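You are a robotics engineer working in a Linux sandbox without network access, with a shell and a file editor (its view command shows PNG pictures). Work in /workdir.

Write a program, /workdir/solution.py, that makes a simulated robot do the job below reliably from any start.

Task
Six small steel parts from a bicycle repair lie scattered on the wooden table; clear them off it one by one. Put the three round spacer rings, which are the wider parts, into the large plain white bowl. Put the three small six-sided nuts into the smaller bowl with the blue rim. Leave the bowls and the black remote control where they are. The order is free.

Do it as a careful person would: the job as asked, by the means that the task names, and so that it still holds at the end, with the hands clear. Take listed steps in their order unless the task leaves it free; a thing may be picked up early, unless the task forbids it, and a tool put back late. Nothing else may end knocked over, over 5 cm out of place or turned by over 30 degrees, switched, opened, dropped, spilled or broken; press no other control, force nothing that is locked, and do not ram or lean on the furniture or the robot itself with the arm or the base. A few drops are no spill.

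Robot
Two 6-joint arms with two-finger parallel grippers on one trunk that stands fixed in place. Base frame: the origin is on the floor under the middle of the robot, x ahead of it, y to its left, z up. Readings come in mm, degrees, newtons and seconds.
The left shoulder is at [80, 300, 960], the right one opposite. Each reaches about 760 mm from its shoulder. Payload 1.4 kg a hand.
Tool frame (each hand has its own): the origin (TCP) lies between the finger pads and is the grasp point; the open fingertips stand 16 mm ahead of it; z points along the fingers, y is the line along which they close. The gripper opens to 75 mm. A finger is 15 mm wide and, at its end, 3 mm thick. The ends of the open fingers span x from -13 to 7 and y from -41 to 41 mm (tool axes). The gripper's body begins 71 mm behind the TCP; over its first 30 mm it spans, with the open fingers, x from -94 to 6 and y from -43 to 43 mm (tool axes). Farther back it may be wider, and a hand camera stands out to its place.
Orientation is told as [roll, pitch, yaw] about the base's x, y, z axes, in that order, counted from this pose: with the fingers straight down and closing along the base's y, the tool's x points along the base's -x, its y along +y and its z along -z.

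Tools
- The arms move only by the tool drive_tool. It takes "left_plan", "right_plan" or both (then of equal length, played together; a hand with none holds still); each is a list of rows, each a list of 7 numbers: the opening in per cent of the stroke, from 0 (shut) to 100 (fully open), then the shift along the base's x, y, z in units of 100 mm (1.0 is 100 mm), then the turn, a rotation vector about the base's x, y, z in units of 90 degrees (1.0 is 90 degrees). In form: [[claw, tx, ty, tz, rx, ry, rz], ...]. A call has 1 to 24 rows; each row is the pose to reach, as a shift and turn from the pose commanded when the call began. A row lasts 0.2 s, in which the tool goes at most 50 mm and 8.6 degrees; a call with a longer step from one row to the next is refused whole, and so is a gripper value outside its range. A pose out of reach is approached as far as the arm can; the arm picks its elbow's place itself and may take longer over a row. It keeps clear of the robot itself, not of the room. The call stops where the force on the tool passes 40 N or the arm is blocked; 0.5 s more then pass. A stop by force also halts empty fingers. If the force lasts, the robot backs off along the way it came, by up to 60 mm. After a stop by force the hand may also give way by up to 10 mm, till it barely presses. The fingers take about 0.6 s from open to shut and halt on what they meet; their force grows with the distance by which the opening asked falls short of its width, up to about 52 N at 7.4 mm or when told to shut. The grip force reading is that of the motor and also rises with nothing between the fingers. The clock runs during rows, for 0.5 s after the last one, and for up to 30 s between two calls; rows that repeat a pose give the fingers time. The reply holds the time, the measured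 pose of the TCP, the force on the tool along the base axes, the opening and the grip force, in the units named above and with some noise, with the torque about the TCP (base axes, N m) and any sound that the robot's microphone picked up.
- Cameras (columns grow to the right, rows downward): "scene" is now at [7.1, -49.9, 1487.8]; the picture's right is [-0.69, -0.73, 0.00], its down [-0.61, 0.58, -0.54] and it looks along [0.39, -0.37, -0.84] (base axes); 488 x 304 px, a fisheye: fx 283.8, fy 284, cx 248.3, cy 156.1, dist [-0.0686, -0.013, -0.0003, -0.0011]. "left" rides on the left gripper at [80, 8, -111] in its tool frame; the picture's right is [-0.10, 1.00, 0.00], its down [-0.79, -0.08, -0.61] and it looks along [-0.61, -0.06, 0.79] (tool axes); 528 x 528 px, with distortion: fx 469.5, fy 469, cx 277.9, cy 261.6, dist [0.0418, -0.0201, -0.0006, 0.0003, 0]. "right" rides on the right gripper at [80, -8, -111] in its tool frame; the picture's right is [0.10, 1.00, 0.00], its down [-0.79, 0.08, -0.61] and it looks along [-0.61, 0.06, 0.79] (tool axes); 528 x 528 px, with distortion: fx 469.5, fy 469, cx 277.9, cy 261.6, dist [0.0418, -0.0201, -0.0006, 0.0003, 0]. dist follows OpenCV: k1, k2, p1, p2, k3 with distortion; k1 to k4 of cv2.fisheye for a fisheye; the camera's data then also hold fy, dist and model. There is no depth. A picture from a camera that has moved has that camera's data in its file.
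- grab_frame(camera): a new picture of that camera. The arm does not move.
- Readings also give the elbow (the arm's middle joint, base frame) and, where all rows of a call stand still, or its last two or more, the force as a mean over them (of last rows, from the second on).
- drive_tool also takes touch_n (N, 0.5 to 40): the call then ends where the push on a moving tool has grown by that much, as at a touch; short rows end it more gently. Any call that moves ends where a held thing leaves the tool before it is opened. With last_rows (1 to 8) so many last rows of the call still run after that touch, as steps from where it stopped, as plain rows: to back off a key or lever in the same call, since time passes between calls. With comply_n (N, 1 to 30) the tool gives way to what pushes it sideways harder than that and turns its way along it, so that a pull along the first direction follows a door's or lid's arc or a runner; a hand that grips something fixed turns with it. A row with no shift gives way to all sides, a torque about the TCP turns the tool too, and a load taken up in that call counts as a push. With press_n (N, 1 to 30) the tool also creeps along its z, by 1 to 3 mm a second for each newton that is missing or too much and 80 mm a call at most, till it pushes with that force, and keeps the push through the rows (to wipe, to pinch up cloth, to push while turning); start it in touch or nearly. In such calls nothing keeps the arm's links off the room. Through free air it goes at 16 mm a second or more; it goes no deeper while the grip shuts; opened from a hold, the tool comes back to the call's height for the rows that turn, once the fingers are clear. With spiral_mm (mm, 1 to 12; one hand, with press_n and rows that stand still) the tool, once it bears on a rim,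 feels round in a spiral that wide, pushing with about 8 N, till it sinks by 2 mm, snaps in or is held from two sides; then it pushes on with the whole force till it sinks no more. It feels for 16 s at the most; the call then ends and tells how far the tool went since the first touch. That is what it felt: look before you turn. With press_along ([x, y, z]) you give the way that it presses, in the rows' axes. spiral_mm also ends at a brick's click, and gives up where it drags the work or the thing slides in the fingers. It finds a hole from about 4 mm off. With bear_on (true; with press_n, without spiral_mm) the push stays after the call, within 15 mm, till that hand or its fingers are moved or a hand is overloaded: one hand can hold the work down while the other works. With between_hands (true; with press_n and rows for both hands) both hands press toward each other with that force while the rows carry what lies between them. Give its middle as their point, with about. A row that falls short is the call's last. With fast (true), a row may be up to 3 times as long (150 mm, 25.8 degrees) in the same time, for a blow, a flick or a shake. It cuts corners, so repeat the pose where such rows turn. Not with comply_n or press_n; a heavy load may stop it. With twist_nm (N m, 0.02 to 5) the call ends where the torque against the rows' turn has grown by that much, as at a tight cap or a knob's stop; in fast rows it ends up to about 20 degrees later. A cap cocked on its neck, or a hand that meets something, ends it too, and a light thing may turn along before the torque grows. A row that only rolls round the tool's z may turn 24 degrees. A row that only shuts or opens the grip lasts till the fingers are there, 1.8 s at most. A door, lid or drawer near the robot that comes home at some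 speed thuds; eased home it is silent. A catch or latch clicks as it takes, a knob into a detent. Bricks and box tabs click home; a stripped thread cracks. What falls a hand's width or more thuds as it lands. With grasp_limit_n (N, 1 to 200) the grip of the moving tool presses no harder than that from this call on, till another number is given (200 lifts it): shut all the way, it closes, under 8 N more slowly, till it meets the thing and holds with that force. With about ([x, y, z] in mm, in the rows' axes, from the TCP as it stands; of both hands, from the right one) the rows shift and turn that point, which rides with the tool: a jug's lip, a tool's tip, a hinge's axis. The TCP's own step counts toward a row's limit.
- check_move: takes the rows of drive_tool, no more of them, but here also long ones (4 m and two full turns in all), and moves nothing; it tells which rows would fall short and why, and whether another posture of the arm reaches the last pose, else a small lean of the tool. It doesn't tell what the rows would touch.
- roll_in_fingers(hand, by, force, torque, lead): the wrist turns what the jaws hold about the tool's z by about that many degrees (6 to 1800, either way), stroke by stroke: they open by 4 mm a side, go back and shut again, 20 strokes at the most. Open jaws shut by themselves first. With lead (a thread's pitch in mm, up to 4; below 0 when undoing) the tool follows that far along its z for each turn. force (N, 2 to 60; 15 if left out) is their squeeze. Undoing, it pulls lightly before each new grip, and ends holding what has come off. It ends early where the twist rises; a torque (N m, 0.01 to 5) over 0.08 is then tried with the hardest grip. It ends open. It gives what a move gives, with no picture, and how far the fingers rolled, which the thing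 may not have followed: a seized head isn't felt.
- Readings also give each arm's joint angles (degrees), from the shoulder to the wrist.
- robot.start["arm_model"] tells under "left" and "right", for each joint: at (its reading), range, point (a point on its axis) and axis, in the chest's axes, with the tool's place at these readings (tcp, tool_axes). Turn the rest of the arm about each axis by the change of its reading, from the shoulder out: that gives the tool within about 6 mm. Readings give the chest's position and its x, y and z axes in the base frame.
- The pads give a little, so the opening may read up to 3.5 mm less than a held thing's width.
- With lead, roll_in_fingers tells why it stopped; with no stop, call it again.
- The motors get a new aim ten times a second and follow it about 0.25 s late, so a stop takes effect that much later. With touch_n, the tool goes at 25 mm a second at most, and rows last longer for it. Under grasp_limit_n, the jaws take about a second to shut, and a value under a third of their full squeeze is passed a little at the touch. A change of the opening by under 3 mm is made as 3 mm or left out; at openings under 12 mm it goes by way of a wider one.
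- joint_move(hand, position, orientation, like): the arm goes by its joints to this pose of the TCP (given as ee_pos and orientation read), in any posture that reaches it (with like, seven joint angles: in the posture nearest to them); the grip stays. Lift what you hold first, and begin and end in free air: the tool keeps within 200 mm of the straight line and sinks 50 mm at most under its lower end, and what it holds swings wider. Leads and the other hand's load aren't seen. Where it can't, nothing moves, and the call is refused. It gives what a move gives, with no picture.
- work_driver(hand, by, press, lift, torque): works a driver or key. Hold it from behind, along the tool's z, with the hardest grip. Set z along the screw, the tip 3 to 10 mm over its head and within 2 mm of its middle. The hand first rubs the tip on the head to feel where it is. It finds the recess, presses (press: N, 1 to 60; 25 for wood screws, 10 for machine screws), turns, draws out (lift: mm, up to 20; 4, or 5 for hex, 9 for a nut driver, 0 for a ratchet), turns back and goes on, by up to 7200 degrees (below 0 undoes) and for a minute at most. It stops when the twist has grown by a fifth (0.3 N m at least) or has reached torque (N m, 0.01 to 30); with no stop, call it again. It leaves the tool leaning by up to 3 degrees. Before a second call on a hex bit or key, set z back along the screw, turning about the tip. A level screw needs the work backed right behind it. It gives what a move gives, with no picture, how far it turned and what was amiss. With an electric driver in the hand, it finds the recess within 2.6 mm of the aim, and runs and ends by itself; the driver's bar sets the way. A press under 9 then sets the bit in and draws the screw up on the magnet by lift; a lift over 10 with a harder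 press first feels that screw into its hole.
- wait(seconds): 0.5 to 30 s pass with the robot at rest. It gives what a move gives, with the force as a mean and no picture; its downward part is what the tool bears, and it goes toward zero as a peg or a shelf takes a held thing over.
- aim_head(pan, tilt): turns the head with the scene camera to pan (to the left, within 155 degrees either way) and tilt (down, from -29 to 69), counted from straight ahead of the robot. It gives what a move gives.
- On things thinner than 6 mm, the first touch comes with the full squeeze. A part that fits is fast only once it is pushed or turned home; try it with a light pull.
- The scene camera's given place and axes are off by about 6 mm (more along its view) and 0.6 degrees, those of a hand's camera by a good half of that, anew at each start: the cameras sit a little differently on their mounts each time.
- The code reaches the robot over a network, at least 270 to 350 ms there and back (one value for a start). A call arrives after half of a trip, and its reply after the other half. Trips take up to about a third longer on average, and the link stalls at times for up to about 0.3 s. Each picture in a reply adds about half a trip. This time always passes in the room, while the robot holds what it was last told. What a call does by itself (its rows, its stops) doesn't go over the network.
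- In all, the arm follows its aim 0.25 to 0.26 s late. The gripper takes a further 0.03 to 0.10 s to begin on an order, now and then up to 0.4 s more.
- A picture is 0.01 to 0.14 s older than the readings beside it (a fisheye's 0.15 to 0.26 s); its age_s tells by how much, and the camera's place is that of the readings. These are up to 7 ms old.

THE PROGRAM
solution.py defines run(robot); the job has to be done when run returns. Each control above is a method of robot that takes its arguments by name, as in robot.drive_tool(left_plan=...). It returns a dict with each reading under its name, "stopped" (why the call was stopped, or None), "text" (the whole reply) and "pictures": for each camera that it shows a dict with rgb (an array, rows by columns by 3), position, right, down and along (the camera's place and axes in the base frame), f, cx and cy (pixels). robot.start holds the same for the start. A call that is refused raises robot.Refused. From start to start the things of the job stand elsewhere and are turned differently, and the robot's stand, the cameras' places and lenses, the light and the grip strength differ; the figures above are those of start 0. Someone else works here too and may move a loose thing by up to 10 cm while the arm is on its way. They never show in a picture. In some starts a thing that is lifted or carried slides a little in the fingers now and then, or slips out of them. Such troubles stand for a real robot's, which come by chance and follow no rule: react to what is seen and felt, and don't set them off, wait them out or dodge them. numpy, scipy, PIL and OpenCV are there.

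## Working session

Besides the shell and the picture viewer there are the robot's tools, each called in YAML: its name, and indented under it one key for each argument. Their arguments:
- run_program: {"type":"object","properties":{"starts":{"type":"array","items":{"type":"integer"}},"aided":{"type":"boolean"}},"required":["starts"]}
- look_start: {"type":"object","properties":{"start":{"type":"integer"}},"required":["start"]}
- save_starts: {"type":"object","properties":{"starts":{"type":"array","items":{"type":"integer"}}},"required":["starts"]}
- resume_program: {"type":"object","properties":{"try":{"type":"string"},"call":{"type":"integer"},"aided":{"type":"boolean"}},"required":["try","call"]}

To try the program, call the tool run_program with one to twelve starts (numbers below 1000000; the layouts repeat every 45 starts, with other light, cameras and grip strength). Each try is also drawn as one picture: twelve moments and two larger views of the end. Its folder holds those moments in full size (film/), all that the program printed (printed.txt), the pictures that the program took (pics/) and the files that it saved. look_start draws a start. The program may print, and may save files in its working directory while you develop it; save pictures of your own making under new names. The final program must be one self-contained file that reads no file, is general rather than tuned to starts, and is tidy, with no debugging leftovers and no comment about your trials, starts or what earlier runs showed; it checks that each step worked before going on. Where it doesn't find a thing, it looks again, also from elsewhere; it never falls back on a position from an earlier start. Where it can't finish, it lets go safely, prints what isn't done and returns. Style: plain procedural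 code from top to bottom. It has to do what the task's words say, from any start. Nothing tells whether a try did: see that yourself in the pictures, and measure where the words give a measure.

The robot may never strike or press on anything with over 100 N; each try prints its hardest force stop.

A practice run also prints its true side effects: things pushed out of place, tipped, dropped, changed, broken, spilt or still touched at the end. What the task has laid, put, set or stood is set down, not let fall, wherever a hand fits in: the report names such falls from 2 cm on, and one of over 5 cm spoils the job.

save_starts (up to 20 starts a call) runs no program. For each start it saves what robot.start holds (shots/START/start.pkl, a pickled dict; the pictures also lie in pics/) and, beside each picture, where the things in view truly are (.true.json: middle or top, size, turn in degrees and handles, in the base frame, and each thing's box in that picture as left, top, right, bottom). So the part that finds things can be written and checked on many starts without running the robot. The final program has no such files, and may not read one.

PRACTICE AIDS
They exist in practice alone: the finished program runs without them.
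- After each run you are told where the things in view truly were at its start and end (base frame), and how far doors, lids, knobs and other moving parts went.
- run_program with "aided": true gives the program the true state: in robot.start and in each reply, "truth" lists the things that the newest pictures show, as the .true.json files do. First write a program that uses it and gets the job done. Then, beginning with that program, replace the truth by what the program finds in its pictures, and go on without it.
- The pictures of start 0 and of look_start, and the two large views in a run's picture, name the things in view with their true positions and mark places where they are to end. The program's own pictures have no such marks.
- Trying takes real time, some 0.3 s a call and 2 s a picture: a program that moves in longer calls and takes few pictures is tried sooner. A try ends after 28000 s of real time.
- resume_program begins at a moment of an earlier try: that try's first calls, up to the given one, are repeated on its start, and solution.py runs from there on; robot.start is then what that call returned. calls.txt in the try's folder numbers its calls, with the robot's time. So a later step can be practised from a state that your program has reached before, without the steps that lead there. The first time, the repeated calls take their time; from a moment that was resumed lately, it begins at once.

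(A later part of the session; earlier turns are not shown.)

```bash
cd /workdir/runs/004_start0; ls . pics; head -c 7000 printed.txt; python3 - <<'E'
import pickle
s,L=pickle.load(open('log.pkl','rb'))
for n,k,r in L[5:]:
    print(n,[x for x in k.get('right_plan',[[]])[-1][:4]],r.get('clock'),r.get('right_ee_pos'),r.get('right_orientation'),r.get('right_ft_force'),r.get('right_joint angles'))
E
```

```text
.:
calls.txt
film
film.png
log.pkl
pics
printed.txt
solution.py

pics:
000_left.json
000_left.png
000_right.json
000_right.png
000_scene.json
000_scene.png
004_scene.json
004_scene.png
010_right.json
010_right.png
011_scene.json
011_scene.png
034_right.json
034_right.png
038_right.json
038_right.png
039_scene.json
039_scene.png
['Refused', 'start']
>> aim_head {'pan': 0, 'tilt': 55} real 2.7 pics [] keys ['stopped', 'text', 'clock', 'left_ee_pos', 'left_orientation', 'left_ft_force', 'left_ft_torque', 'left_width', 'left_grip_force', 'left_joint angles', 'left_elbow', 'right_ee_pos', 'right_orientation', 'right_ft_force', 'right_ft_torque', 'right_width', 'right_grip_force', 'right_joint angles', 'right_elbow', 'chest position', 'chest axes', 'head pan, tilt', 'truth', 'pictures']
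clock: 1.7
left_ee_pos: [307.2, 299.5, 1022.7]
left_orientation: [0.3, -0.4, -0.6]
left_ft_force: [0.3, -0.4, -1.1]
left_ft_torque: [-0.02, 0.01, 0.01]
left_width: 74.9
left_grip_force: 0.1
left_joint angles: [0.4, 4.5, 0.0, 90.1, 85.0, 90.3, -0.2]
left_elbow: [101.0, 300.0, 1223.1]
right_ee_pos: [304.0, -250.8, 1023.2]
right_orientation: [0.3, 0.0, -0.1]
right_ft_force: [0.5, 0.3, -0.2]
right_ft_torque: [-0.01, -0.04, 0.01]
right_width: 74.9
right_grip_force: 0.1
right_joint angles: [9.5, 5.0, 0.0, 89.5, 85.4, 89.7, 9.6]
right_elbow: [102.8, -293.1, 1222.9]
chest position: [0.0, -0.1, 959.9]
chest axes: [[1.0, 0.0, 0.0], [0.0, 1.0, 0.0], [0.0, 0.0, 1.0]]
head pan, tilt: [0.0, 55.0]
joint_move {'hand': 'right', 'position': [150, -550, 1050], 'orientation': [0, 0, -70]} REFUSED it found no way there; nothing moved
joint_move {'hand': 'left', 'position': [150, 550, 1050], 'orientation': [0, 0, 70]} REFUSED it found no way there; nothing moved
>> grab_frame {'camera': 'scene'} real 1.9 pics ['scene'] keys ['stopped', 'text', 'taken', 'truth', 'pictures']
taken
>> check_move {'right_plan': [[100, 3, 0, 0, 0, 0, 0], [100, 8, 0, 0, 0, 0, 0]]} real 0.9 pics [] keys ['stopped', 'text', 'right hand would fall short', 'truth', 'pictures']
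right hand would fall short: row 1, 2 (row 1: joint 4 at its end (1 is at the shoulder); short by 238.0 mm and 0.0 degrees; no clear posture reaches the last pose from here)
>> joint_move {'hand': 'right', 'position': [485, -394, 900], 'orientation': [0, 0, 0]} real 2.6 pics [] keys ['stopped', 'text', 'clock', 'left_ee_pos', 'left_orientation', 'left_ft_force', 'left_ft_torque', 'left_width', 'left_grip_force', 'left_joint angles', 'left_elbow', 'right_ee_pos', 'right_orientation', 'right_ft_force', 'right_ft_torque', 'right_width', 'right_grip_force', 'right_joint angles', 'right_elbow', 'chest position', 'chest axes', 'head pan, tilt', 'truth', 'pictures']
clock: 4.7
left_ee_pos: [307.3, 299.3, 1022.7]
left_orientation: [0.3, -0.4, -0.6]
left_ft_force: [-0.7, -1.0, 0.0]
left_ft_torque: [0.02, -0.01, 0.01]
left_width: 74.9
left_grip_force: 0.0
left_joint angles: [0.4, 4.5, 0.0, 90.1, 85.0, 90.3, -0.2]
left_elbow: [101.0, 300.0, 1223.1]
right_ee_pos: [483.5, -393.7, 902.3]
right_orientation: [0.0, 0.1, -0.2]
right_ft_force: [-10.4, 3.2, -2.1]
right_ft_torque: [-0.03, -0.05, -0.04]
right_width: 74.9
right_grip_force: 0.0
right_joint angles: [-11.3, 51.1, 0.0, 48.8, 80.2, 90.0, -11.1]
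right_elbow: [281.0, -344.0, 1126.0]
chest position: [0.0, -0.1, 959.9]
chest axes: [[1.0, 0.0, 0.0], [0.0, 1.0, 0.0], [0.0, 0.0, 1.0]]
head pan, tilt: [0.0, 55.0]
>> drive_tool {'right_plan': [[100, 0, 0, -0.3, 0, 0, 0], [100, 0, 0, -0.6, 0, 0, 0], [100, 0, 0, -0.9, 0, 0, 0]]} real 2.3 pics [] keys ['stopped', 'text', 'clock', 'left_ee_pos', 'left_orientation', 'left_ft_force', 'left_ft_torque', 'left_width', 'left_grip_force', 'left_joint angles', 'left_elbow', 'right_ee_pos', 'right_orientation', 'right_ft_force', 'right_ft_torque', 'right_width', 'right_grip_force', 'right_joint angles', 'right_elbow', "right joints allow a turn about the tool's z of", 'chest position', 'chest axes', 'head pan, tilt', 'truth', 'pictures']
clock: 6.1
left_ee_pos: [307.2, 299.5, 1022.7]
left_orientation: [0.3, -0.4, -0.6]
left_ft_force: [0.0, -0.2, -0.6]
left_ft_torque: [0.0, 0.0, 0.02]
left_width: 74.9
left_grip_force: 0.0
left_joint angles: [0.4, 4.5, 0.0, 90.1, 85.0, 90.3, -0.2]
left_elbow: [101.0, 300.0, 1223.1]
right_ee_pos: [485.8, -393.9, 816.3]
right_orientation: [-0.2, -0.7, -0.2]
right_ft_force: [0.6, -0.2, 1.8]
right_ft_torque: [-0.01, 0.07, 0.0]
right_width: 74.9
right_grip_force: 0.0
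right_joint angles: [-11.3, 53.3, 0.0, 64.4, 61.6, 90.1, -11.1]
right_elbow: [286.9, -345.1, 1118.2]
right joints allow a turn about the tool's z of: [130.0, -110.0]
chest position: [0.0, -0.1, 959.9]
chest axes: [[1.0, 0.0, 0.0], [0.0, 1.0, 0.0], [0.0, 0.0, 1.0]]
head pan, tilt: [0.0, 55.0]
>> wait {'seconds': 1} real 2.6 pics [] keys ['stopped', 'text', 'clock', 'left_ee_pos', 'left_orientation', 'left_ft_force', 'left_mean force', 'left_ft_torque', 'left_width', 'left_grip_force', 'left_joint angles', 'left_elbow', 'right_ee_pos', 'right_orientation', 'right_ft_force', 'right_mean force', 'right_ft_torque', 'right_width', 'right_grip_force', 'right_joint angles', 'right_elbow', 'chest position', 'chest axes', 'head pan, tilt', 'truth', 'pictures']
clock: 7.9
left_ee_pos: [307.2, 299.5, 1022.7]
left_orientation: [0.3, -0.4, -0.6]
left_ft_force: [-0.8, 0.7, 0.2]
left_mean force: [-0.23, -0.01, -0.18]
left_ft_torque: [-0.02, 0.01, 0.01]
left_width: 74.9
left_grip_force: 0.1
left_joint angles: [0.4, 4.5, 0.0, 90.1, 85.0, 90.3, -0.2]
left_elbow: [101.0, 300.0, 1223.1]
right_ee_pos: [485.7, -394.0, 816.3]
right_orientation: [-0.2, -0.7, -0.2]
right_ft_force: [0.8, -0.9, 1.7]
right_mean force: [0.12, -0.29, 1.53]
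right_ft_torque: [-0.01, 0.06, -0.01]
right_width: 74.9
right_grip_force: 0.1
right_joint angles: [-11.3, 53.3, 0.0, 64.4, 61.6, 90.1, -11.2]
right_elbow: [286.9, -345.1, 1118.2]
chest position: [0.0, -0.1, 959.9]
chest axes: [[1.0, 0.0, 0.0], [0.0, 1.0, 0.0], [0.0, 0.0, 1.0]]
head pan, tilt: [0.0, 55.0]
>> grab_frame {'camera': 'right'} real 1.5 pics ['right'] keys 
taken
>> grab_frame {'camera': 'scene'} real 1.7 pics ['scene'] keys 
{'clock': None, 'stopped': None, 'right_ee_pos': None, 'right_orientation': None, 'right_ft_force': None, 'right_width': None, 'right_grip_force': None}
>> drive_tool {'right_plan': [[100, 0.02, 0.0, 0.0, 0, 0, 0]]} real 1.8 pics [] keys 
{'clock': 9.9, 'stopped': None, 'right_ee_pos': [485.3, -393.9, 812.8], 'right_orientation': [-0.1, -0.1, -0.2], 'right_ft_force': [-7.4, 1.1, -0.6], 'right_width': 74.9, 'right_grip_force': 0.0}
>> drive_tool {'right_plan': [[100, 0.02, 0.0, 0.0, 0, 0, 0]]} real 1.6 pics [] keys 
{'clock': 11.0, 'stopped': None, 'right_ee_pos': [488.6, -394.5, 813.2], 'right_orientation': [-0.1, -0.4, -0.2], 'right_ft_force': [-8.1, 1.8, -1.1], 'right_width': 74.9, 'right_grip_force': 0.1}
>> drive_tool {'right_plan': [[100, 0.02, 0.0, 0.0, 0, 0, 0]]} real 1.7 pics [] keys 
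{'clock': 12.0, 'stopped': None, 'right_ee_pos': [490.7, -395.2, 812.8], 'right_orientation': [-0.1, -0.4, -0.2], 'right_ft_force': [-11.6, 1.8, 0.3], 'right_width': 74.9, 'right_grip_force': 0.0}
>> drive_tool {'right_plan': [[100, -0.02, 0.0, 0.0, 0, 0, 0]]} real 1.6 pics [] keys 
{'clock': 13.0, 'stopped': None, 'right_ee_pos': [491.0, -395.5, 813.0], 'right_orientation': [-0.1, -0.5, -0.2], 'right_ft_forcwait [] 7.9 [485.7, -394.0, 816.3] [-0.2, -0.7, -0.2] [0.8, -0.9, 1.7] [-11.3, 53.3, 0.0, 64.4, 61.6, 90.1, -11.2]
grab_frame [] None None None None None
grab_frame [] None None None None None
drive_tool [100, 0.02, 0.0, 0.0] 9.9 [485.3, -393.9, 812.8] [-0.1, -0.1, -0.2] [-7.4, 1.1, -0.6] [-11.3, 54.0, 0.0, 64.0, 61.9, 90.1, -11.2]
drive_tool [100, 0.02, 0.0, 0.0] 11.0 [488.6, -394.5, 813.2] [-0.1, -0.4, -0.2] [-8.1, 1.8, -1.1] [-11.3, 54.6, 0.0, 62.8, 62.3, 90.1, -11.1]
drive_tool [100, 0.02, 0.0, 0.0] 12.0 [490.7, -395.2, 812.8] [-0.1, -0.4, -0.2] [-11.6, 1.8, 0.3] [-11.3, 55.2, 0.0, 61.6, 62.8, 90.1, -11.2]
drive_tool [100, -0.02, 0.0, 0.0] 13.0 [491.0, -395.5, 813.0] [-0.1, -0.5, -0.2] [-0.3, 0.0, 1.1] [-11.3, 55.2, 0.0, 61.7, 62.7, 90.1, -11.2]
drive_tool [100, -0.02, 0.0, 0.0] 14.1 [486.4, -394.5, 809.2] [0.0, 0.3, -0.2] [3.7, -1.2, 0.1] [-11.4, 55.1, 0.0, 62.8, 62.4, 90.1, -11.2]
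drive_tool [100, -0.02, 0.0, 0.0] 15.1 [483.7, -394.9, 806.5] [0.1, 0.7, -0.3] [9.6, -2.0, -1.0] [-11.5, 55.0, 0.0, 63.7, 62.0, 90.1, -11.2]
drive_tool [100, -0.02, 0.0, 0.0] 16.1 [480.5, -393.7, 804.5] [0.1, 1.0, -0.2] [2.9, -1.2, -1.0] [-11.4, 54.7, 0.0, 64.8, 61.5, 90.1, -11.2]
drive_tool [100, 0.0, 0.02, 0.0] 17.1 [480.3, -392.8, 804.3] [0.1, 1.0, -0.1] [3.2, 0.2, 0.6] [-11.3, 54.6, 0.0, 65.0, 61.4, 90.1, -11.2]
drive_tool [100, 0.0, 0.02, 0.0] 18.2 [480.4, -392.3, 804.5] [0.1, 1.0, -0.1] [3.9, -1.5, -1.0] [-11.2, 54.6, 0.0, 65.0, 61.4, 90.0, -11.2]
drive_tool [100, 0.0, 0.02, 0.0] 19.2 [480.4, -391.0, 805.2] [0.1, 0.9, 0.0] [7.2, -2.2, -1.1] [-11.1, 54.3, 0.0, 65.3, 61.3, 90.0, -11.1]
drive_tool [100, 0.0, -0.02, 0.0] 20.2 [480.3, -391.2, 805.1] [0.1, 1.0, 0.0] [3.0, -1.1, -1.4] [-11.1, 54.4, 0.0, 65.3, 61.3, 90.0, -11.1]
drive_tool [100, 0.0, -0.02, 0.0] 21.3 [480.2, -391.8, 804.9] [0.1, 1.0, -0.1] [1.5, -0.8, -0.8] [-11.2, 54.4, 0.0, 65.3, 61.3, 90.0, -11.1]
drive_tool [100, 0.0, -0.02, 0.0] 22.3 [481.2, -392.9, 806.1] [0.1, 0.8, -0.1] [-2.0, 0.7, -1.2] [-11.3, 54.4, 0.0, 65.0, 61.4, 90.0, -11.2]
drive_tool [100, 0.0, -0.02, 0.0] 23.3 [481.1, -394.3, 806.2] [0.1, 0.8, 0.0] [0.4, 0.2, -0.9] [-11.4, 54.4, 0.0, 65.0, 61.4, 90.1, -11.4]
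drive_tool [100, 0.0, 0.0, 0.02] 24.3 [480.9, -394.4, 806.4] [0.1, 0.8, 0.0] [-2.7, 2.0, -1.7] [-11.4, 54.4, 0.0, 65.0, 61.5, 90.1, -11.4]
drive_tool [100, 0.0, 0.0, 0.02] 25.4 [480.3, -394.1, 806.7] [0.1, 0.9, 0.0] [-0.3, -0.1, -1.3] [-11.5, 54.4, 0.0, 64.9, 61.6, 90.1, -11.4]
drive_tool [100, 0.0, 0.0, -0.02] 26.4 [480.5, -394.2, 806.6] [0.1, 0.9, 0.0] [-0.3, 0.7, -1.3] [-11.5, 54.4, 0.0, 64.9, 61.6, 90.1, -11.4]
drive_tool [100, 0.0, 0.0, -0.02] 27.4 [480.7, -394.4, 806.5] [0.1, 0.8, 0.0] [6.0, -0.6, -0.5] [-11.5, 54.3, 0.0, 65.0, 61.5, 90.0, -11.4]
drive_tool [60, 0, 0, -0.48] 28.6 [481.2, -394.5, 805.2] [0.0, 0.5, 0.1] [5.4, -0.3, 0.4] [-11.5, 54.3, 0.0, 65.4, 60.9, 90.1, -11.5]
grab_frame [] None None None None None
drive_tool [0, 0, 0, 0] 30.5 [481.1, -394.8, 805.0] [0.0, 0.6, 0.0] [-0.1, 0.6, -0.6] [-11.5, 54.3, 0.0, 65.3, 60.9, 90.1, -11.5]
drive_tool [0, 0, 0, 0.3] 31.6 [479.4, -394.2, 828.1] [0.2, 1.3, 0.1] [-5.0, 0.7, -2.0] [-11.5, 53.1, 0.0, 62.3, 65.8, 90.1, -11.5]
grab_frame [] None None None None None
grab_frame [] None None None None None
```

```bash
cd /workdir/runs/004_start0; python3 - <<'E'
import cv2,numpy as np
a=[cv2.imread(f'pics/{n}_right.png') for n in ('010','034','038')]
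b=cv2.resize(cv2.imread('pics/039_scene.png')[60:236,200:464],None,fx=3,fy=3,interpolation=cv2.INTER_CUBIC)
c=cv2.resize(cv2.imread('pics/004_scene.png')[60:236,120:384],None,fx=3,fy=3,interpolation=cv2.INTER_CUBIC)
cv2.imwrite('/workdir/view/a.png',np.vstack([np.hstack(a),np.hstack([b,c])]))
E
cat pics/010_right.json; cat calls.txt | head -8; ls film
```

```text
{"position": [404.6, -402.2, 926.5], "right": [-0.0954, 0.9954, -0.0046], "down": [0.7802, 0.0777, 0.6207], "along": [0.6183, 0.0556, -0.784], "f": 469.5, "cx": 277.9, "cy": 261.6, "fy": 469.0, "dist": [0.0418, -0.0201, -0.0006, 0.0003, 0], "model": "radial", "age_s": 0.053}1 1.7 s aim_head
2 2.6 s grab_frame
3 3.1 s check_move
4 4.7 s joint_move
5 6.1 s drive_tool
6 7.9 s wait
7 8.3 s grab_frame
8 8.7 s grab_frame
00_0s.png
01_3s.png
02_8s.png
03_8s.png
04_9s.png
05_14s.png
06_19s.png
07_24s.png
08_31s.png
09_31s.png
10_32s.png
11_33s.png
```

View /workdir/view/a.png

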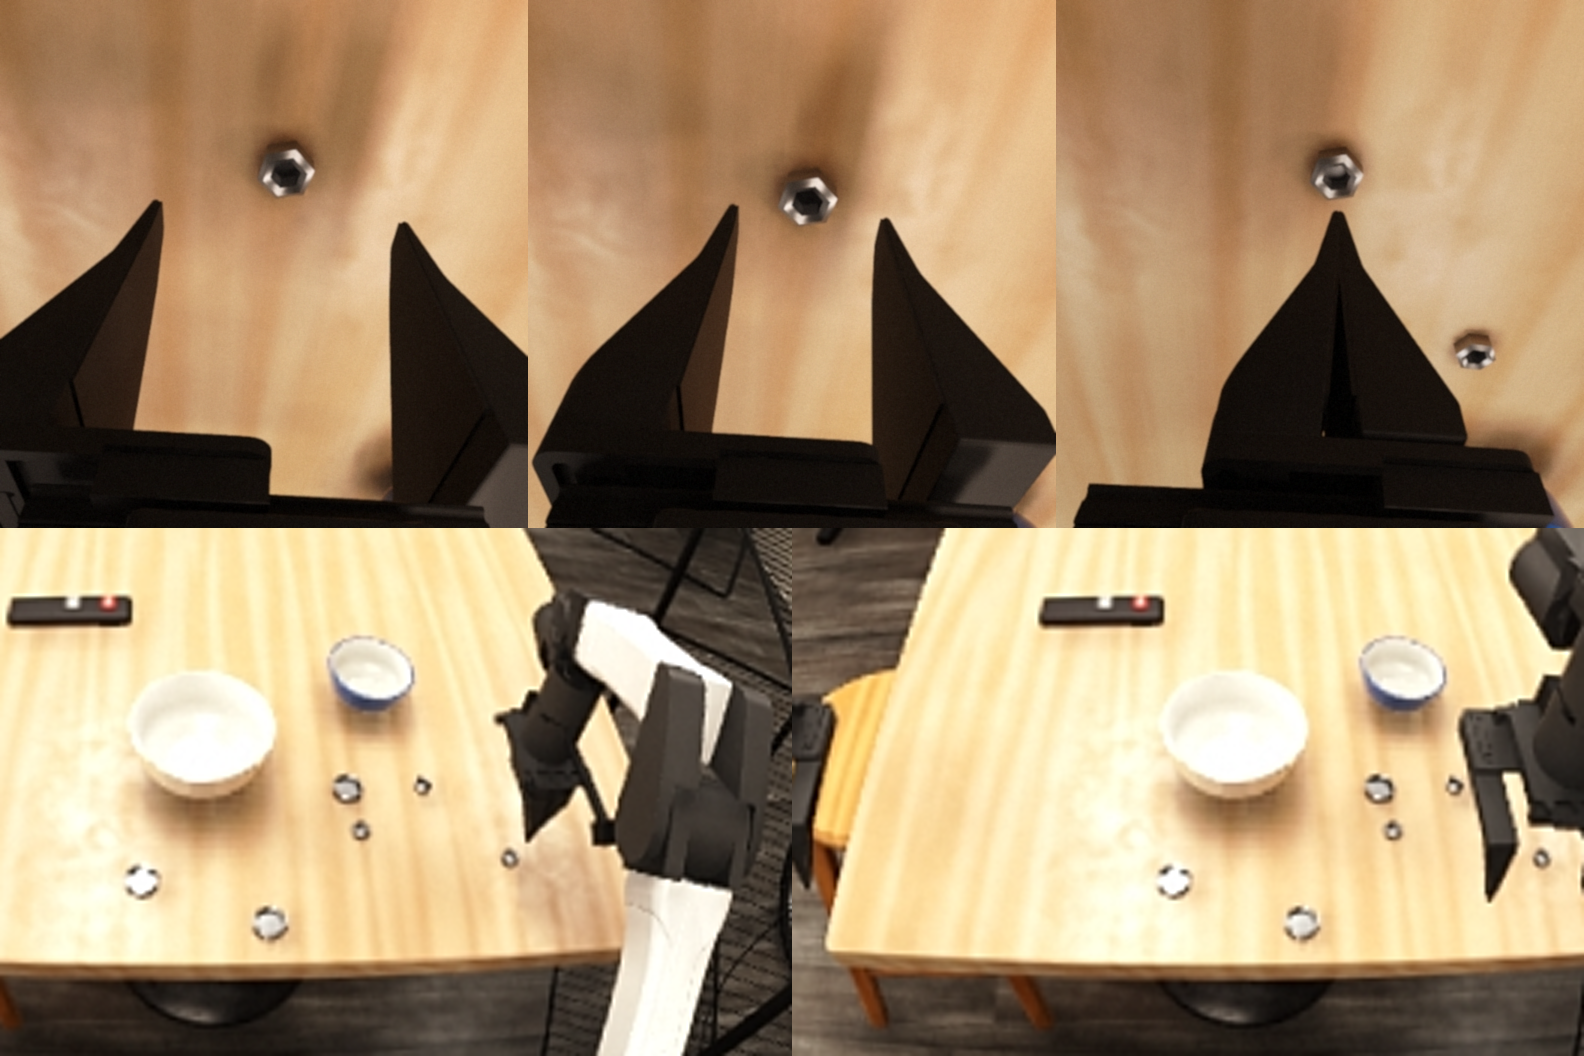

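View /workdir/runs/004_start0/film.png

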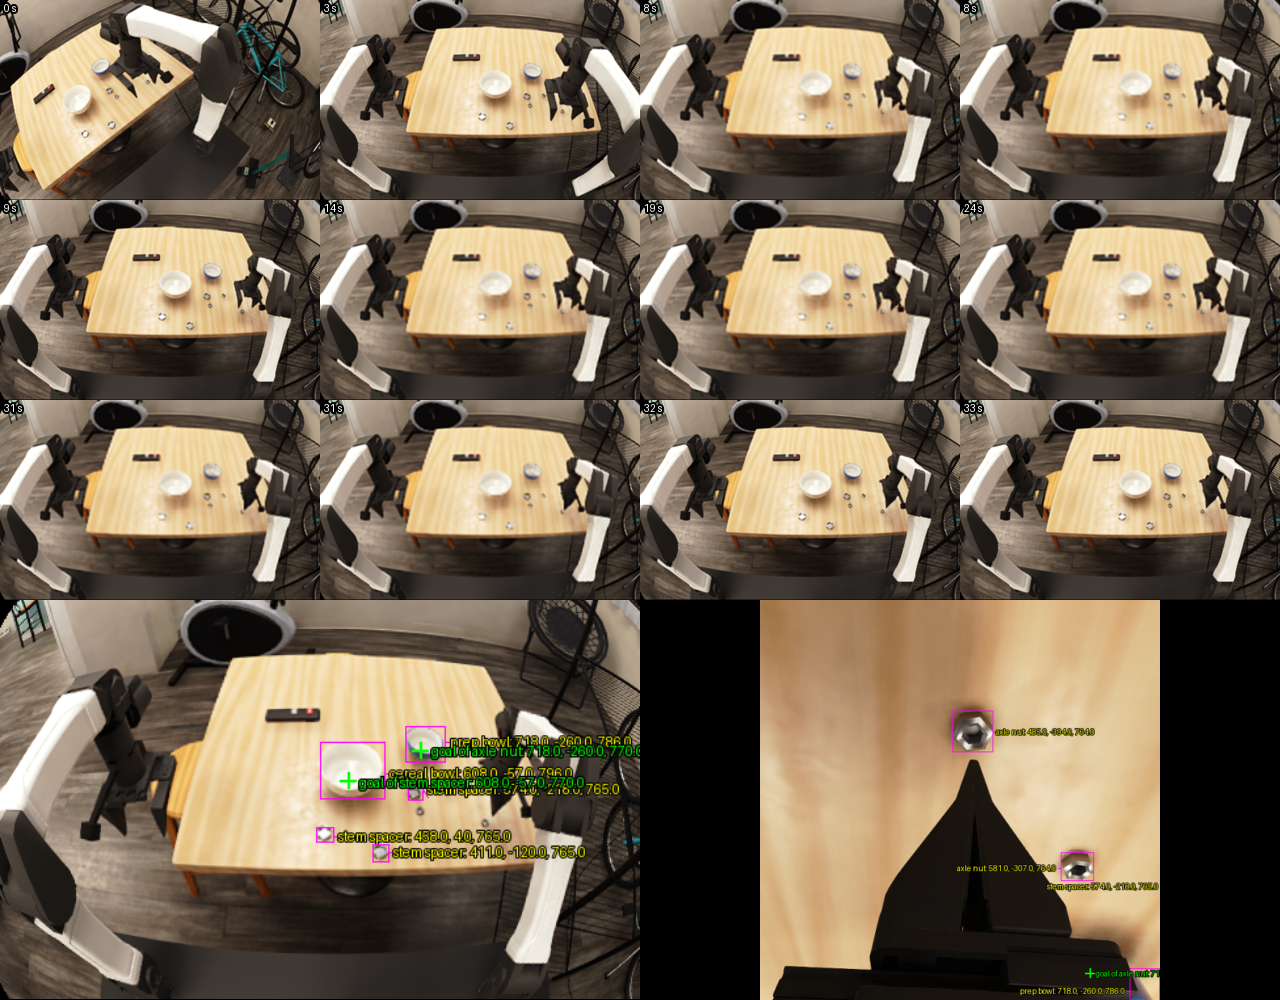

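```bash
cd /workdir; cat > dev/base.py <<'E'
import numpy as np, pickle, time
from scipy.spatial.transform import Rotation as Ro
from scipy.optimize import least_squares
LOG=[]
J=[0,1,3,4,5,6]
def rot(v): return Ro.from_rotvec(v).as_matrix()
R0=np.diag([-1.,1,-1])
def ori2R(o): return Ro.from_euler('xyz',o,degrees=True).as_matrix()@R0
def R2ori(R): return Ro.from_matrix(R@R0.T).as_euler('xyz',degrees=True)
class Arm:
    def __init__(s,start,h,robot=None):
        s.h=h; s.robot=robot
        m=start['arm_model'][h]; c=np.array(start['chest position'])
        s.at=np.array(m['at'])[J]; s.ax=np.array(m['axis'])[J]; s.ax/=np.linalg.norm(s.ax,axis=1)[:,None]
        s.pt=np.array(m['point'])[J]+c; s.rng=np.array(m['range'])[J]
        s.tcp=np.array(m['tcp'])+c; s.R=Ro.from_matrix(np.array(m['tool_axes']).T).as_matrix()
        s.q=s.at.copy(); s.r=start; s.claw=100
    def fk(s,q,full=False):
        R=np.eye(3); t=np.zeros(3); A=[];P=[]
        for i in range(6):
            A.append(R@s.ax[i]); P.append(R@s.pt[i]+t)
            Ri=rot(s.ax[i]*np.radians(q[i]-s.at[i]))
            t=t+R@(s.pt[i]-Ri@s.pt[i]); R=R@Ri
        if full: return R@s.tcp+t,R@s.R,np.array(A),np.array(P)
        return R@s.tcp+t,R@s.R
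    def ik(s,p,R,q0=None):
        def f(q):
            a,b=s.fk(q); return np.r_[a-p,300*Ro.from_matrix(b@R.T).as_rotvec()]
        r=least_squares(f,s.at if q0 is None else np.clip(q0,s.rng[:,0]+.1,s.rng[:,1]-.1),bounds=s.rng.T)
        return r.x,np.linalg.norm(r.fun)
    def call(s,name,tag=None,**k):
        r=getattr(s.robot,name)(**k)
        if 'clock' in r: s.r=r
        LOG.append(dict(name=name,k=k,r=r,h=s.h,qc=s.q.copy(),tag=tag,last={a:b for a,b in s.r.items() if a not in('pictures','truth','text')}))
        if r['stopped']: print(name,r['stopped'])
        return r
    def jmove(s,q):
        p,R=s.fk(q); s.q=np.array(q,float)
        return s.call('joint_move',hand=s.h,position=p.tolist(),orientation=R2ori(R).tolist())
    def path(s,qs,claw=None,tag=None,**k):
        if claw is not None: s.claw=claw
        p0,Ra=s.fk(s.q); rows=[]
        for q in qs:
            p,R=s.fk(q); rows.append([s.claw,*((p-p0)/100).tolist(),*(Ro.from_matrix(R@Ra.T).as_rotvec(degrees=True)/90).tolist()])
        s.q=np.array(qs[-1],float)
        return s.call('drive_tool',tag=tag,**{s.h+'_plan':rows},**k)
    def go(s,q,step=35,claw=None,tag=None,hold=0):
        p0,Ra=s.fk(s.q); p,R=s.fk(q)
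        n=int(max(np.linalg.norm(p-p0)/step,Ro.from_matrix(R@Ra.T).magnitude()/np.radians(6),np.abs(q-s.q).max()/8))+1
        qs=[s.q+(q-s.q)*(i+1)/n for i in range(n)]+[q]*hold
        for i in range(0,len(qs),24): r=s.path(qs[i:i+24],claw,tag)
        return r
    def look(s,tag=None): return s.call('grab_frame',tag=tag,camera=s.h)
    def qr(s): return s.ik(np.array(s.r[s.h+'_ee_pos']),ori2R(s.r[s.h+'_orientation']),np.array(s.r[s.h+'_joint angles'])[J])[0]
def toolR(head,tilt,roll=0):
    return rot([0,0,np.radians(head)])@rot([0,-np.radians(tilt),0])@R0@rot([0,0,np.radians(roll)])
E
cat dev/base.py > solution.py; cat >> solution.py <<'E'
def run(robot):
    rng=np.random.default_rng(int(robot.start['right_ee_pos'][0]*10))
    A={h:Arm(robot.start,h,robot) for h in ('left','right')}
    park=np.array([-65,5,90,85,90,0.])
    for a in A.values(): a.jmove(park)
    a.call('aim_head',pan=0,tilt=55)
    T=a.call('grab_frame',camera='scene')['truth']
    print(type(T), str(T)[:300])
    T=T['things'] if isinstance(T,dict) else T
    C=np.array([t['centre'] for t in T])
    for h,a in A.items():
        sh=np.array([60,300 if h=='left' else -300])
        n=0
        a.go(np.array([0,25,70,70,90,0.]),claw=0)
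        while n<(20 if h=='right' else 12):
            c=C.mean(0)+np.r_[rng.normal(0,70,2),0]; c[2]=760
            d=c[:2]-sh; head=np.degrees(np.arctan2(d[1],d[0]))+rng.uniform(-35,35)
            R=toolR(head,rng.uniform(-10,40),rng.uniform(-20,20))
            al=R@np.array([-.45,0,.89]); cam=c-al*rng.uniform(280,420)
            p=cam-R@np.array([80,0,-111])
            if p[2]<880 or cam[2]<880: continue
            q,e=a.ik(p,R,a.q)
            if e>.1 or q[2]<25 or abs(q[3])>84 or abs(q[5])>100: continue
            a.go(q,tag='big'); a.look(); n+=1
        if h=='right':
            a.go(np.array([0,60,50,40,90,0.]))
            for k in range(24):
                a.go(a.q+rng.normal(0,1,6)*[1,1,1,1.5,1.5,1.5],tag='small',hold=k%2*2)
        a.go(np.array([0,25,70,70,90,0.])); a.go(park)
    pickle.dump((robot.start,LOG),open('log.pkl','wb'))
E
```

```text
(no output)
```

run_program:
  starts: [0,14,17,26]
  aided: true

```text
start 0: the program ran to its end; ended at 135 s after 99 calls; force stops 0; side effects: none; picture: runs/005_start0/film.png
truly, at the start (base frame, mm): stem spacer middle [458.0, 4.0, 765.0], turned 144.0 degrees; cereal bowl middle [608.0, -57.0, 796.0], turned -115.0 degrees; stem spacer middle [411.0, -120.0, 765.0], turned 38.0 degrees; stem spacer middle [574.0, -218.0, 765.0], turned -35.0 degrees; axle nut middle [520.0, -226.0, 764.0], turned -85.0 degrees; prep bowl middle [718.0, -260.0, 786.0], turned 22.0 degrees; axle nut middle [581.0, -307.0, 764.0], turned -122.0 degrees; axle nut middle [485.0, -394.0, 764.0], turned 137.0 degrees
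truly, at the end (base frame, mm): stem spacer middle [458.0, 4.0, 765.0], turned 144.0 degrees; cereal bowl middle [608.0, -57.0, 796.0], turned -115.0 degrees; stem spacer middle [411.0, -120.0, 765.0], turned 38.0 degrees; stem spacer middle [574.0, -218.0, 765.0], turned -35.0 degrees; prep bowl middle [718.0, -260.0, 786.0], turned 22.0 degrees; axle nut middle [581.0, -307.0, 764.0], turned -122.0 degrees; axle nut middle [485.0, -394.0, 764.0], turned 137.0 degrees
truly, parts that move: remote power button slides from 0 (shut) to 4 (open) mm: -0 at the start, -0 to -0 on the way, -0 at the end; remote channel button slides from 0 (shut) to 4 (open) mm: -0 at the start, -0 to -0 on the way, -0 at the end
<class 'list'> [{'name': 'stem spacer', 'centre': [458.0, 4.0, 765.0], 'size': [34.0, 29.0, 10.0], 'yaw': 144.0, 'tilt': 0, 'foot_top_z': [760.0, 770.0]}, {'name': 'cereal bowl', 'centre': [608.0, -57.0, 796.0], 'size': [150.0, 146.0, 71.0], 'yaw': -115.0, 'tilt': 0, 'foot_top_z': [760.0, 831.0]}, {'name': 'stem s
drive_tool stopped in row 3 (right hand): the arm was blocked; the commanded pose is now the measured one
drive_tool stopped in row 10 (right hand): the arm was blocked (forearm on something outside); the commanded pose is now the measured one
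drive_tool stopped in row 2 (right hand): the arm was blocked; the commanded pose is now the measured one
drive_tool stopped in row 3 (right hand): the arm was blocked; the commanded pose is now the measured one
drive_tool stopped in row 4 (right hand): the arm was blocked; the commanded pose is now the measured one
drive_tool stopped in row 1 (right hand): the arm was blocked; the commanded pose is now the measured one

start 14: the program ran to its end; ended at 136 s after 99 calls; force stops 0; side effects: none; picture: runs/005_start14/film.png
truly, at the start (base frame, mm): stem spacer middle [474.0, 114.0, 765.0], turned -147.0 degrees; cereal bowl middle [612.0, 26.0, 796.0], turned -75.0 degrees; stem spacer middle [294.0, 90.0, 765.0], turned 178.0 degrees; stem spacer middle [311.0, -103.0, 765.0], turned 39.0 degrees; axle nut middle [362.0, -162.0, 764.0], turned -2.0 degrees; prep bowl middle [479.0, -203.0, 786.0], turned -19.0 degrees; axle nut middle [383.0, -128.0, 764.0], turned -178.0 degrees; axle nut middle [435.0, -333.0, 764.0], turned 163.0 degrees
truly, at the end (base frame, mm): stem spacer middle [474.0, 114.0, 765.0], turned -147.0 degrees; cereal bowl middle [612.0, 26.0, 796.0], turned -75.0 degrees; stem spacer middle [294.0, 90.0, 765.0], turned 178.0 degrees; stem spacer middle [311.0, -103.0, 765.0], turned 39.0 degrees; axle nut middle [362.0, -162.0, 764.0], turned -2.0 degrees; prep bowl middle [479.0, -203.0, 786.0], turned -19.0 degrees; axle nut middle [383.0, -128.0, 764.0], turned -178.0 degrees
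<class 'list'> [{'name': 'stem spacer', 'centre': [474.0, 114.0, 765.0], 'size': [34.0, 29.0, 10.0], 'yaw': -147.0, 'tilt': 0, 'foot_top_z': [760.0, 770.0]}, {'name': 'cereal bowl', 'centre': [612.0, 26.0, 796.0], 'size': [150.0, 146.0, 71.0], 'yaw': -75.0, 'tilt': 0, 'foot_top_z': [760.0, 831.0]}, {'name': 'stem 
drive_tool stopped in row 3 (right hand): the arm was blocked; the commanded pose is now the measured one

start 17: the program crashed; ended at 109 s after 73 calls; force stops 0; side effects: none; picture: runs/005_start17/film.png
truly, at the start (base frame, mm): stem spacer middle [404.0, 172.0, 765.0], turned -89.0 degrees; cereal bowl middle [565.0, -25.0, 796.0], turned 1.0 degrees; stem spacer middle [450.0, 90.0, 765.0], turned -82.0 degrees; stem spacer middle [369.0, -72.0, 765.0], turned 107.0 degrees; axle nut middle [563.0, -291.0, 764.0], turned 23.0 degrees; prep bowl middle [479.0, -197.0, 786.0], turned -87.0 degrees; axle nut middle [385.0, -207.0, 764.0], turned -114.0 degrees; axle nut middle [433.0, -282.0, 764.0], turned 41.0 degrees
truly, at the end (base frame, mm): stem spacer middle [404.0, 172.0, 765.0], turned -89.0 degrees; cereal bowl middle [565.0, -25.0, 796.0], turned 1.0 degrees; stem spacer middle [450.0, 90.0, 765.0], turned -82.0 degrees; stem spacer middle [369.0, -72.0, 765.0], turned 107.0 degrees; axle nut middle [563.0, -291.0, 764.0], turned 23.0 degrees; prep bowl middle [479.0, -197.0, 786.0], turned -87.0 degrees; axle nut middle [385.0, -207.0, 764.0], turned -114.0 degrees; axle nut middle [433.0, -282.0, 764.0], turned 41.0 degrees
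truly, parts that move: remote channel button slides from 0 (shut) to 4 (open) mm: -0 at the start, -0 to -0 on the way, -0 at the end; remote power button slides from 0 (shut) to 4 (open) mm: -0 at the start, -0 to -0 on the way, -0 at the end
<class 'list'> [{'name': 'stem spacer', 'centre': [404.0, 172.0, 765.0], 'size': [34.0, 29.0, 10.0], 'yaw': -89.0, 'tilt': 0, 'foot_top_z': [760.0, 770.0]}, {'name': 'cereal bowl', 'centre': [565.0, -25.0, 796.0], 'size': [150.0, 146.0, 71.0], 'yaw': 1.0, 'tilt': 0, 'foot_top_z': [760.0, 831.0]}, {'name': 'stem sp
Traceback (most recent call last):
  File "solution.py", line 82, in run
    a.go(np.array([0,60,50,40,90,0.]))
    ~~~~^^^^^^^^^^^^^^^^^^^^^^^^^^^^^^
  File "solution.py", line 51, in go
    for i in range(0,len(qs),24): r=s.path(qs[i:i+24],claw,tag)
                                    ~~~~~~^^^^^^^^^^^^^^^^^^^^^
  File "solution.py", line 46, in path
    return s.call('drive_tool',tag=tag,**{s.h+'_plan':rows},**k)
           ~~~~~~^^^^^^^^^^^^^^^^^^^^^^^^^^^^^^^^^^^^^^^^^^^^^^^
  File "solution.py", line 32, in call
    r=getattr(s.robot,name)(**k)
Refused: row 12 steps farther than a row can; nothing moved

start 26: the program ran to its end; ended at 152 s after 99 calls; force stops 0; side effects: none; picture: runs/005_start26/film.png
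truly, at the start (base frame, mm): stem spacer middle [485.0, 370.0, 765.0], turned 119.0 degrees; cereal bowl middle [615.0, 147.0, 796.0], turned -14.0 degrees; stem spacer middle [492.0, 227.0, 765.0], turned -83.0 degrees; stem spacer middle [414.0, -47.0, 765.0], turned 35.0 degrees; axle nut middle [567.0, -189.0, 764.0], turned -52.0 degrees; prep bowl middle [703.0, -60.0, 786.0], turned 30.0 degrees; axle nut middle [545.0, -13.0, 764.0], turned 25.0 degrees; axle nut middle [487.0, -162.0, 764.0], turned 76.0 degrees
truly, at the end (base frame, mm): stem spacer middle [485.0, 370.0, 765.0], turned 119.0 degrees; cereal bowl middle [615.0, 147.0, 796.0], turned -14.0 degrees; stem spacer middle [492.0, 227.0, 765.0], turned -83.0 degrees; stem spacer middle [414.0, -47.0, 765.0], turned 35.0 degrees; axle nut middle [567.0, -189.0, 764.0], turned -52.0 degrees; prep bowl middle [703.0, -60.0, 786.0], turned 30.0 degrees; axle nut middle [545.0, -13.0, 764.0], turned 25.0 degrees; axle nut middle [487.0, -162.0, 764.0], turned 76.0 degrees
truly, parts that move: remote channel button slides from 0 (shut) to 4 (open) mm: -0 at the start, -0 to -0 on the way, -0 at the end; remote power button slides from 0 (shut) to 4 (open) mm: -0 at the start, -0 to -0 on the way, -0 at the end
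<class 'list'> [{'name': 'stem spacer', 'centre': [485.0, 370.0, 765.0], 'size': [34.0, 29.0, 10.0], 'yaw': 119.0, 'tilt': 0, 'foot_top_z': [760.0, 770.0]}, {'name': 'cereal bowl', 'centre': [615.0, 147.0, 796.0], 'size': [150.0, 146.0, 71.0], 'yaw': -14.0, 'tilt': 0, 'foot_top_z': [760.0, 831.0]}, {'name': 'stem
```

```bash
ls /workdir/runs
```

```text
004_start0
005_start0
005_start14
005_start17
005_start26
```

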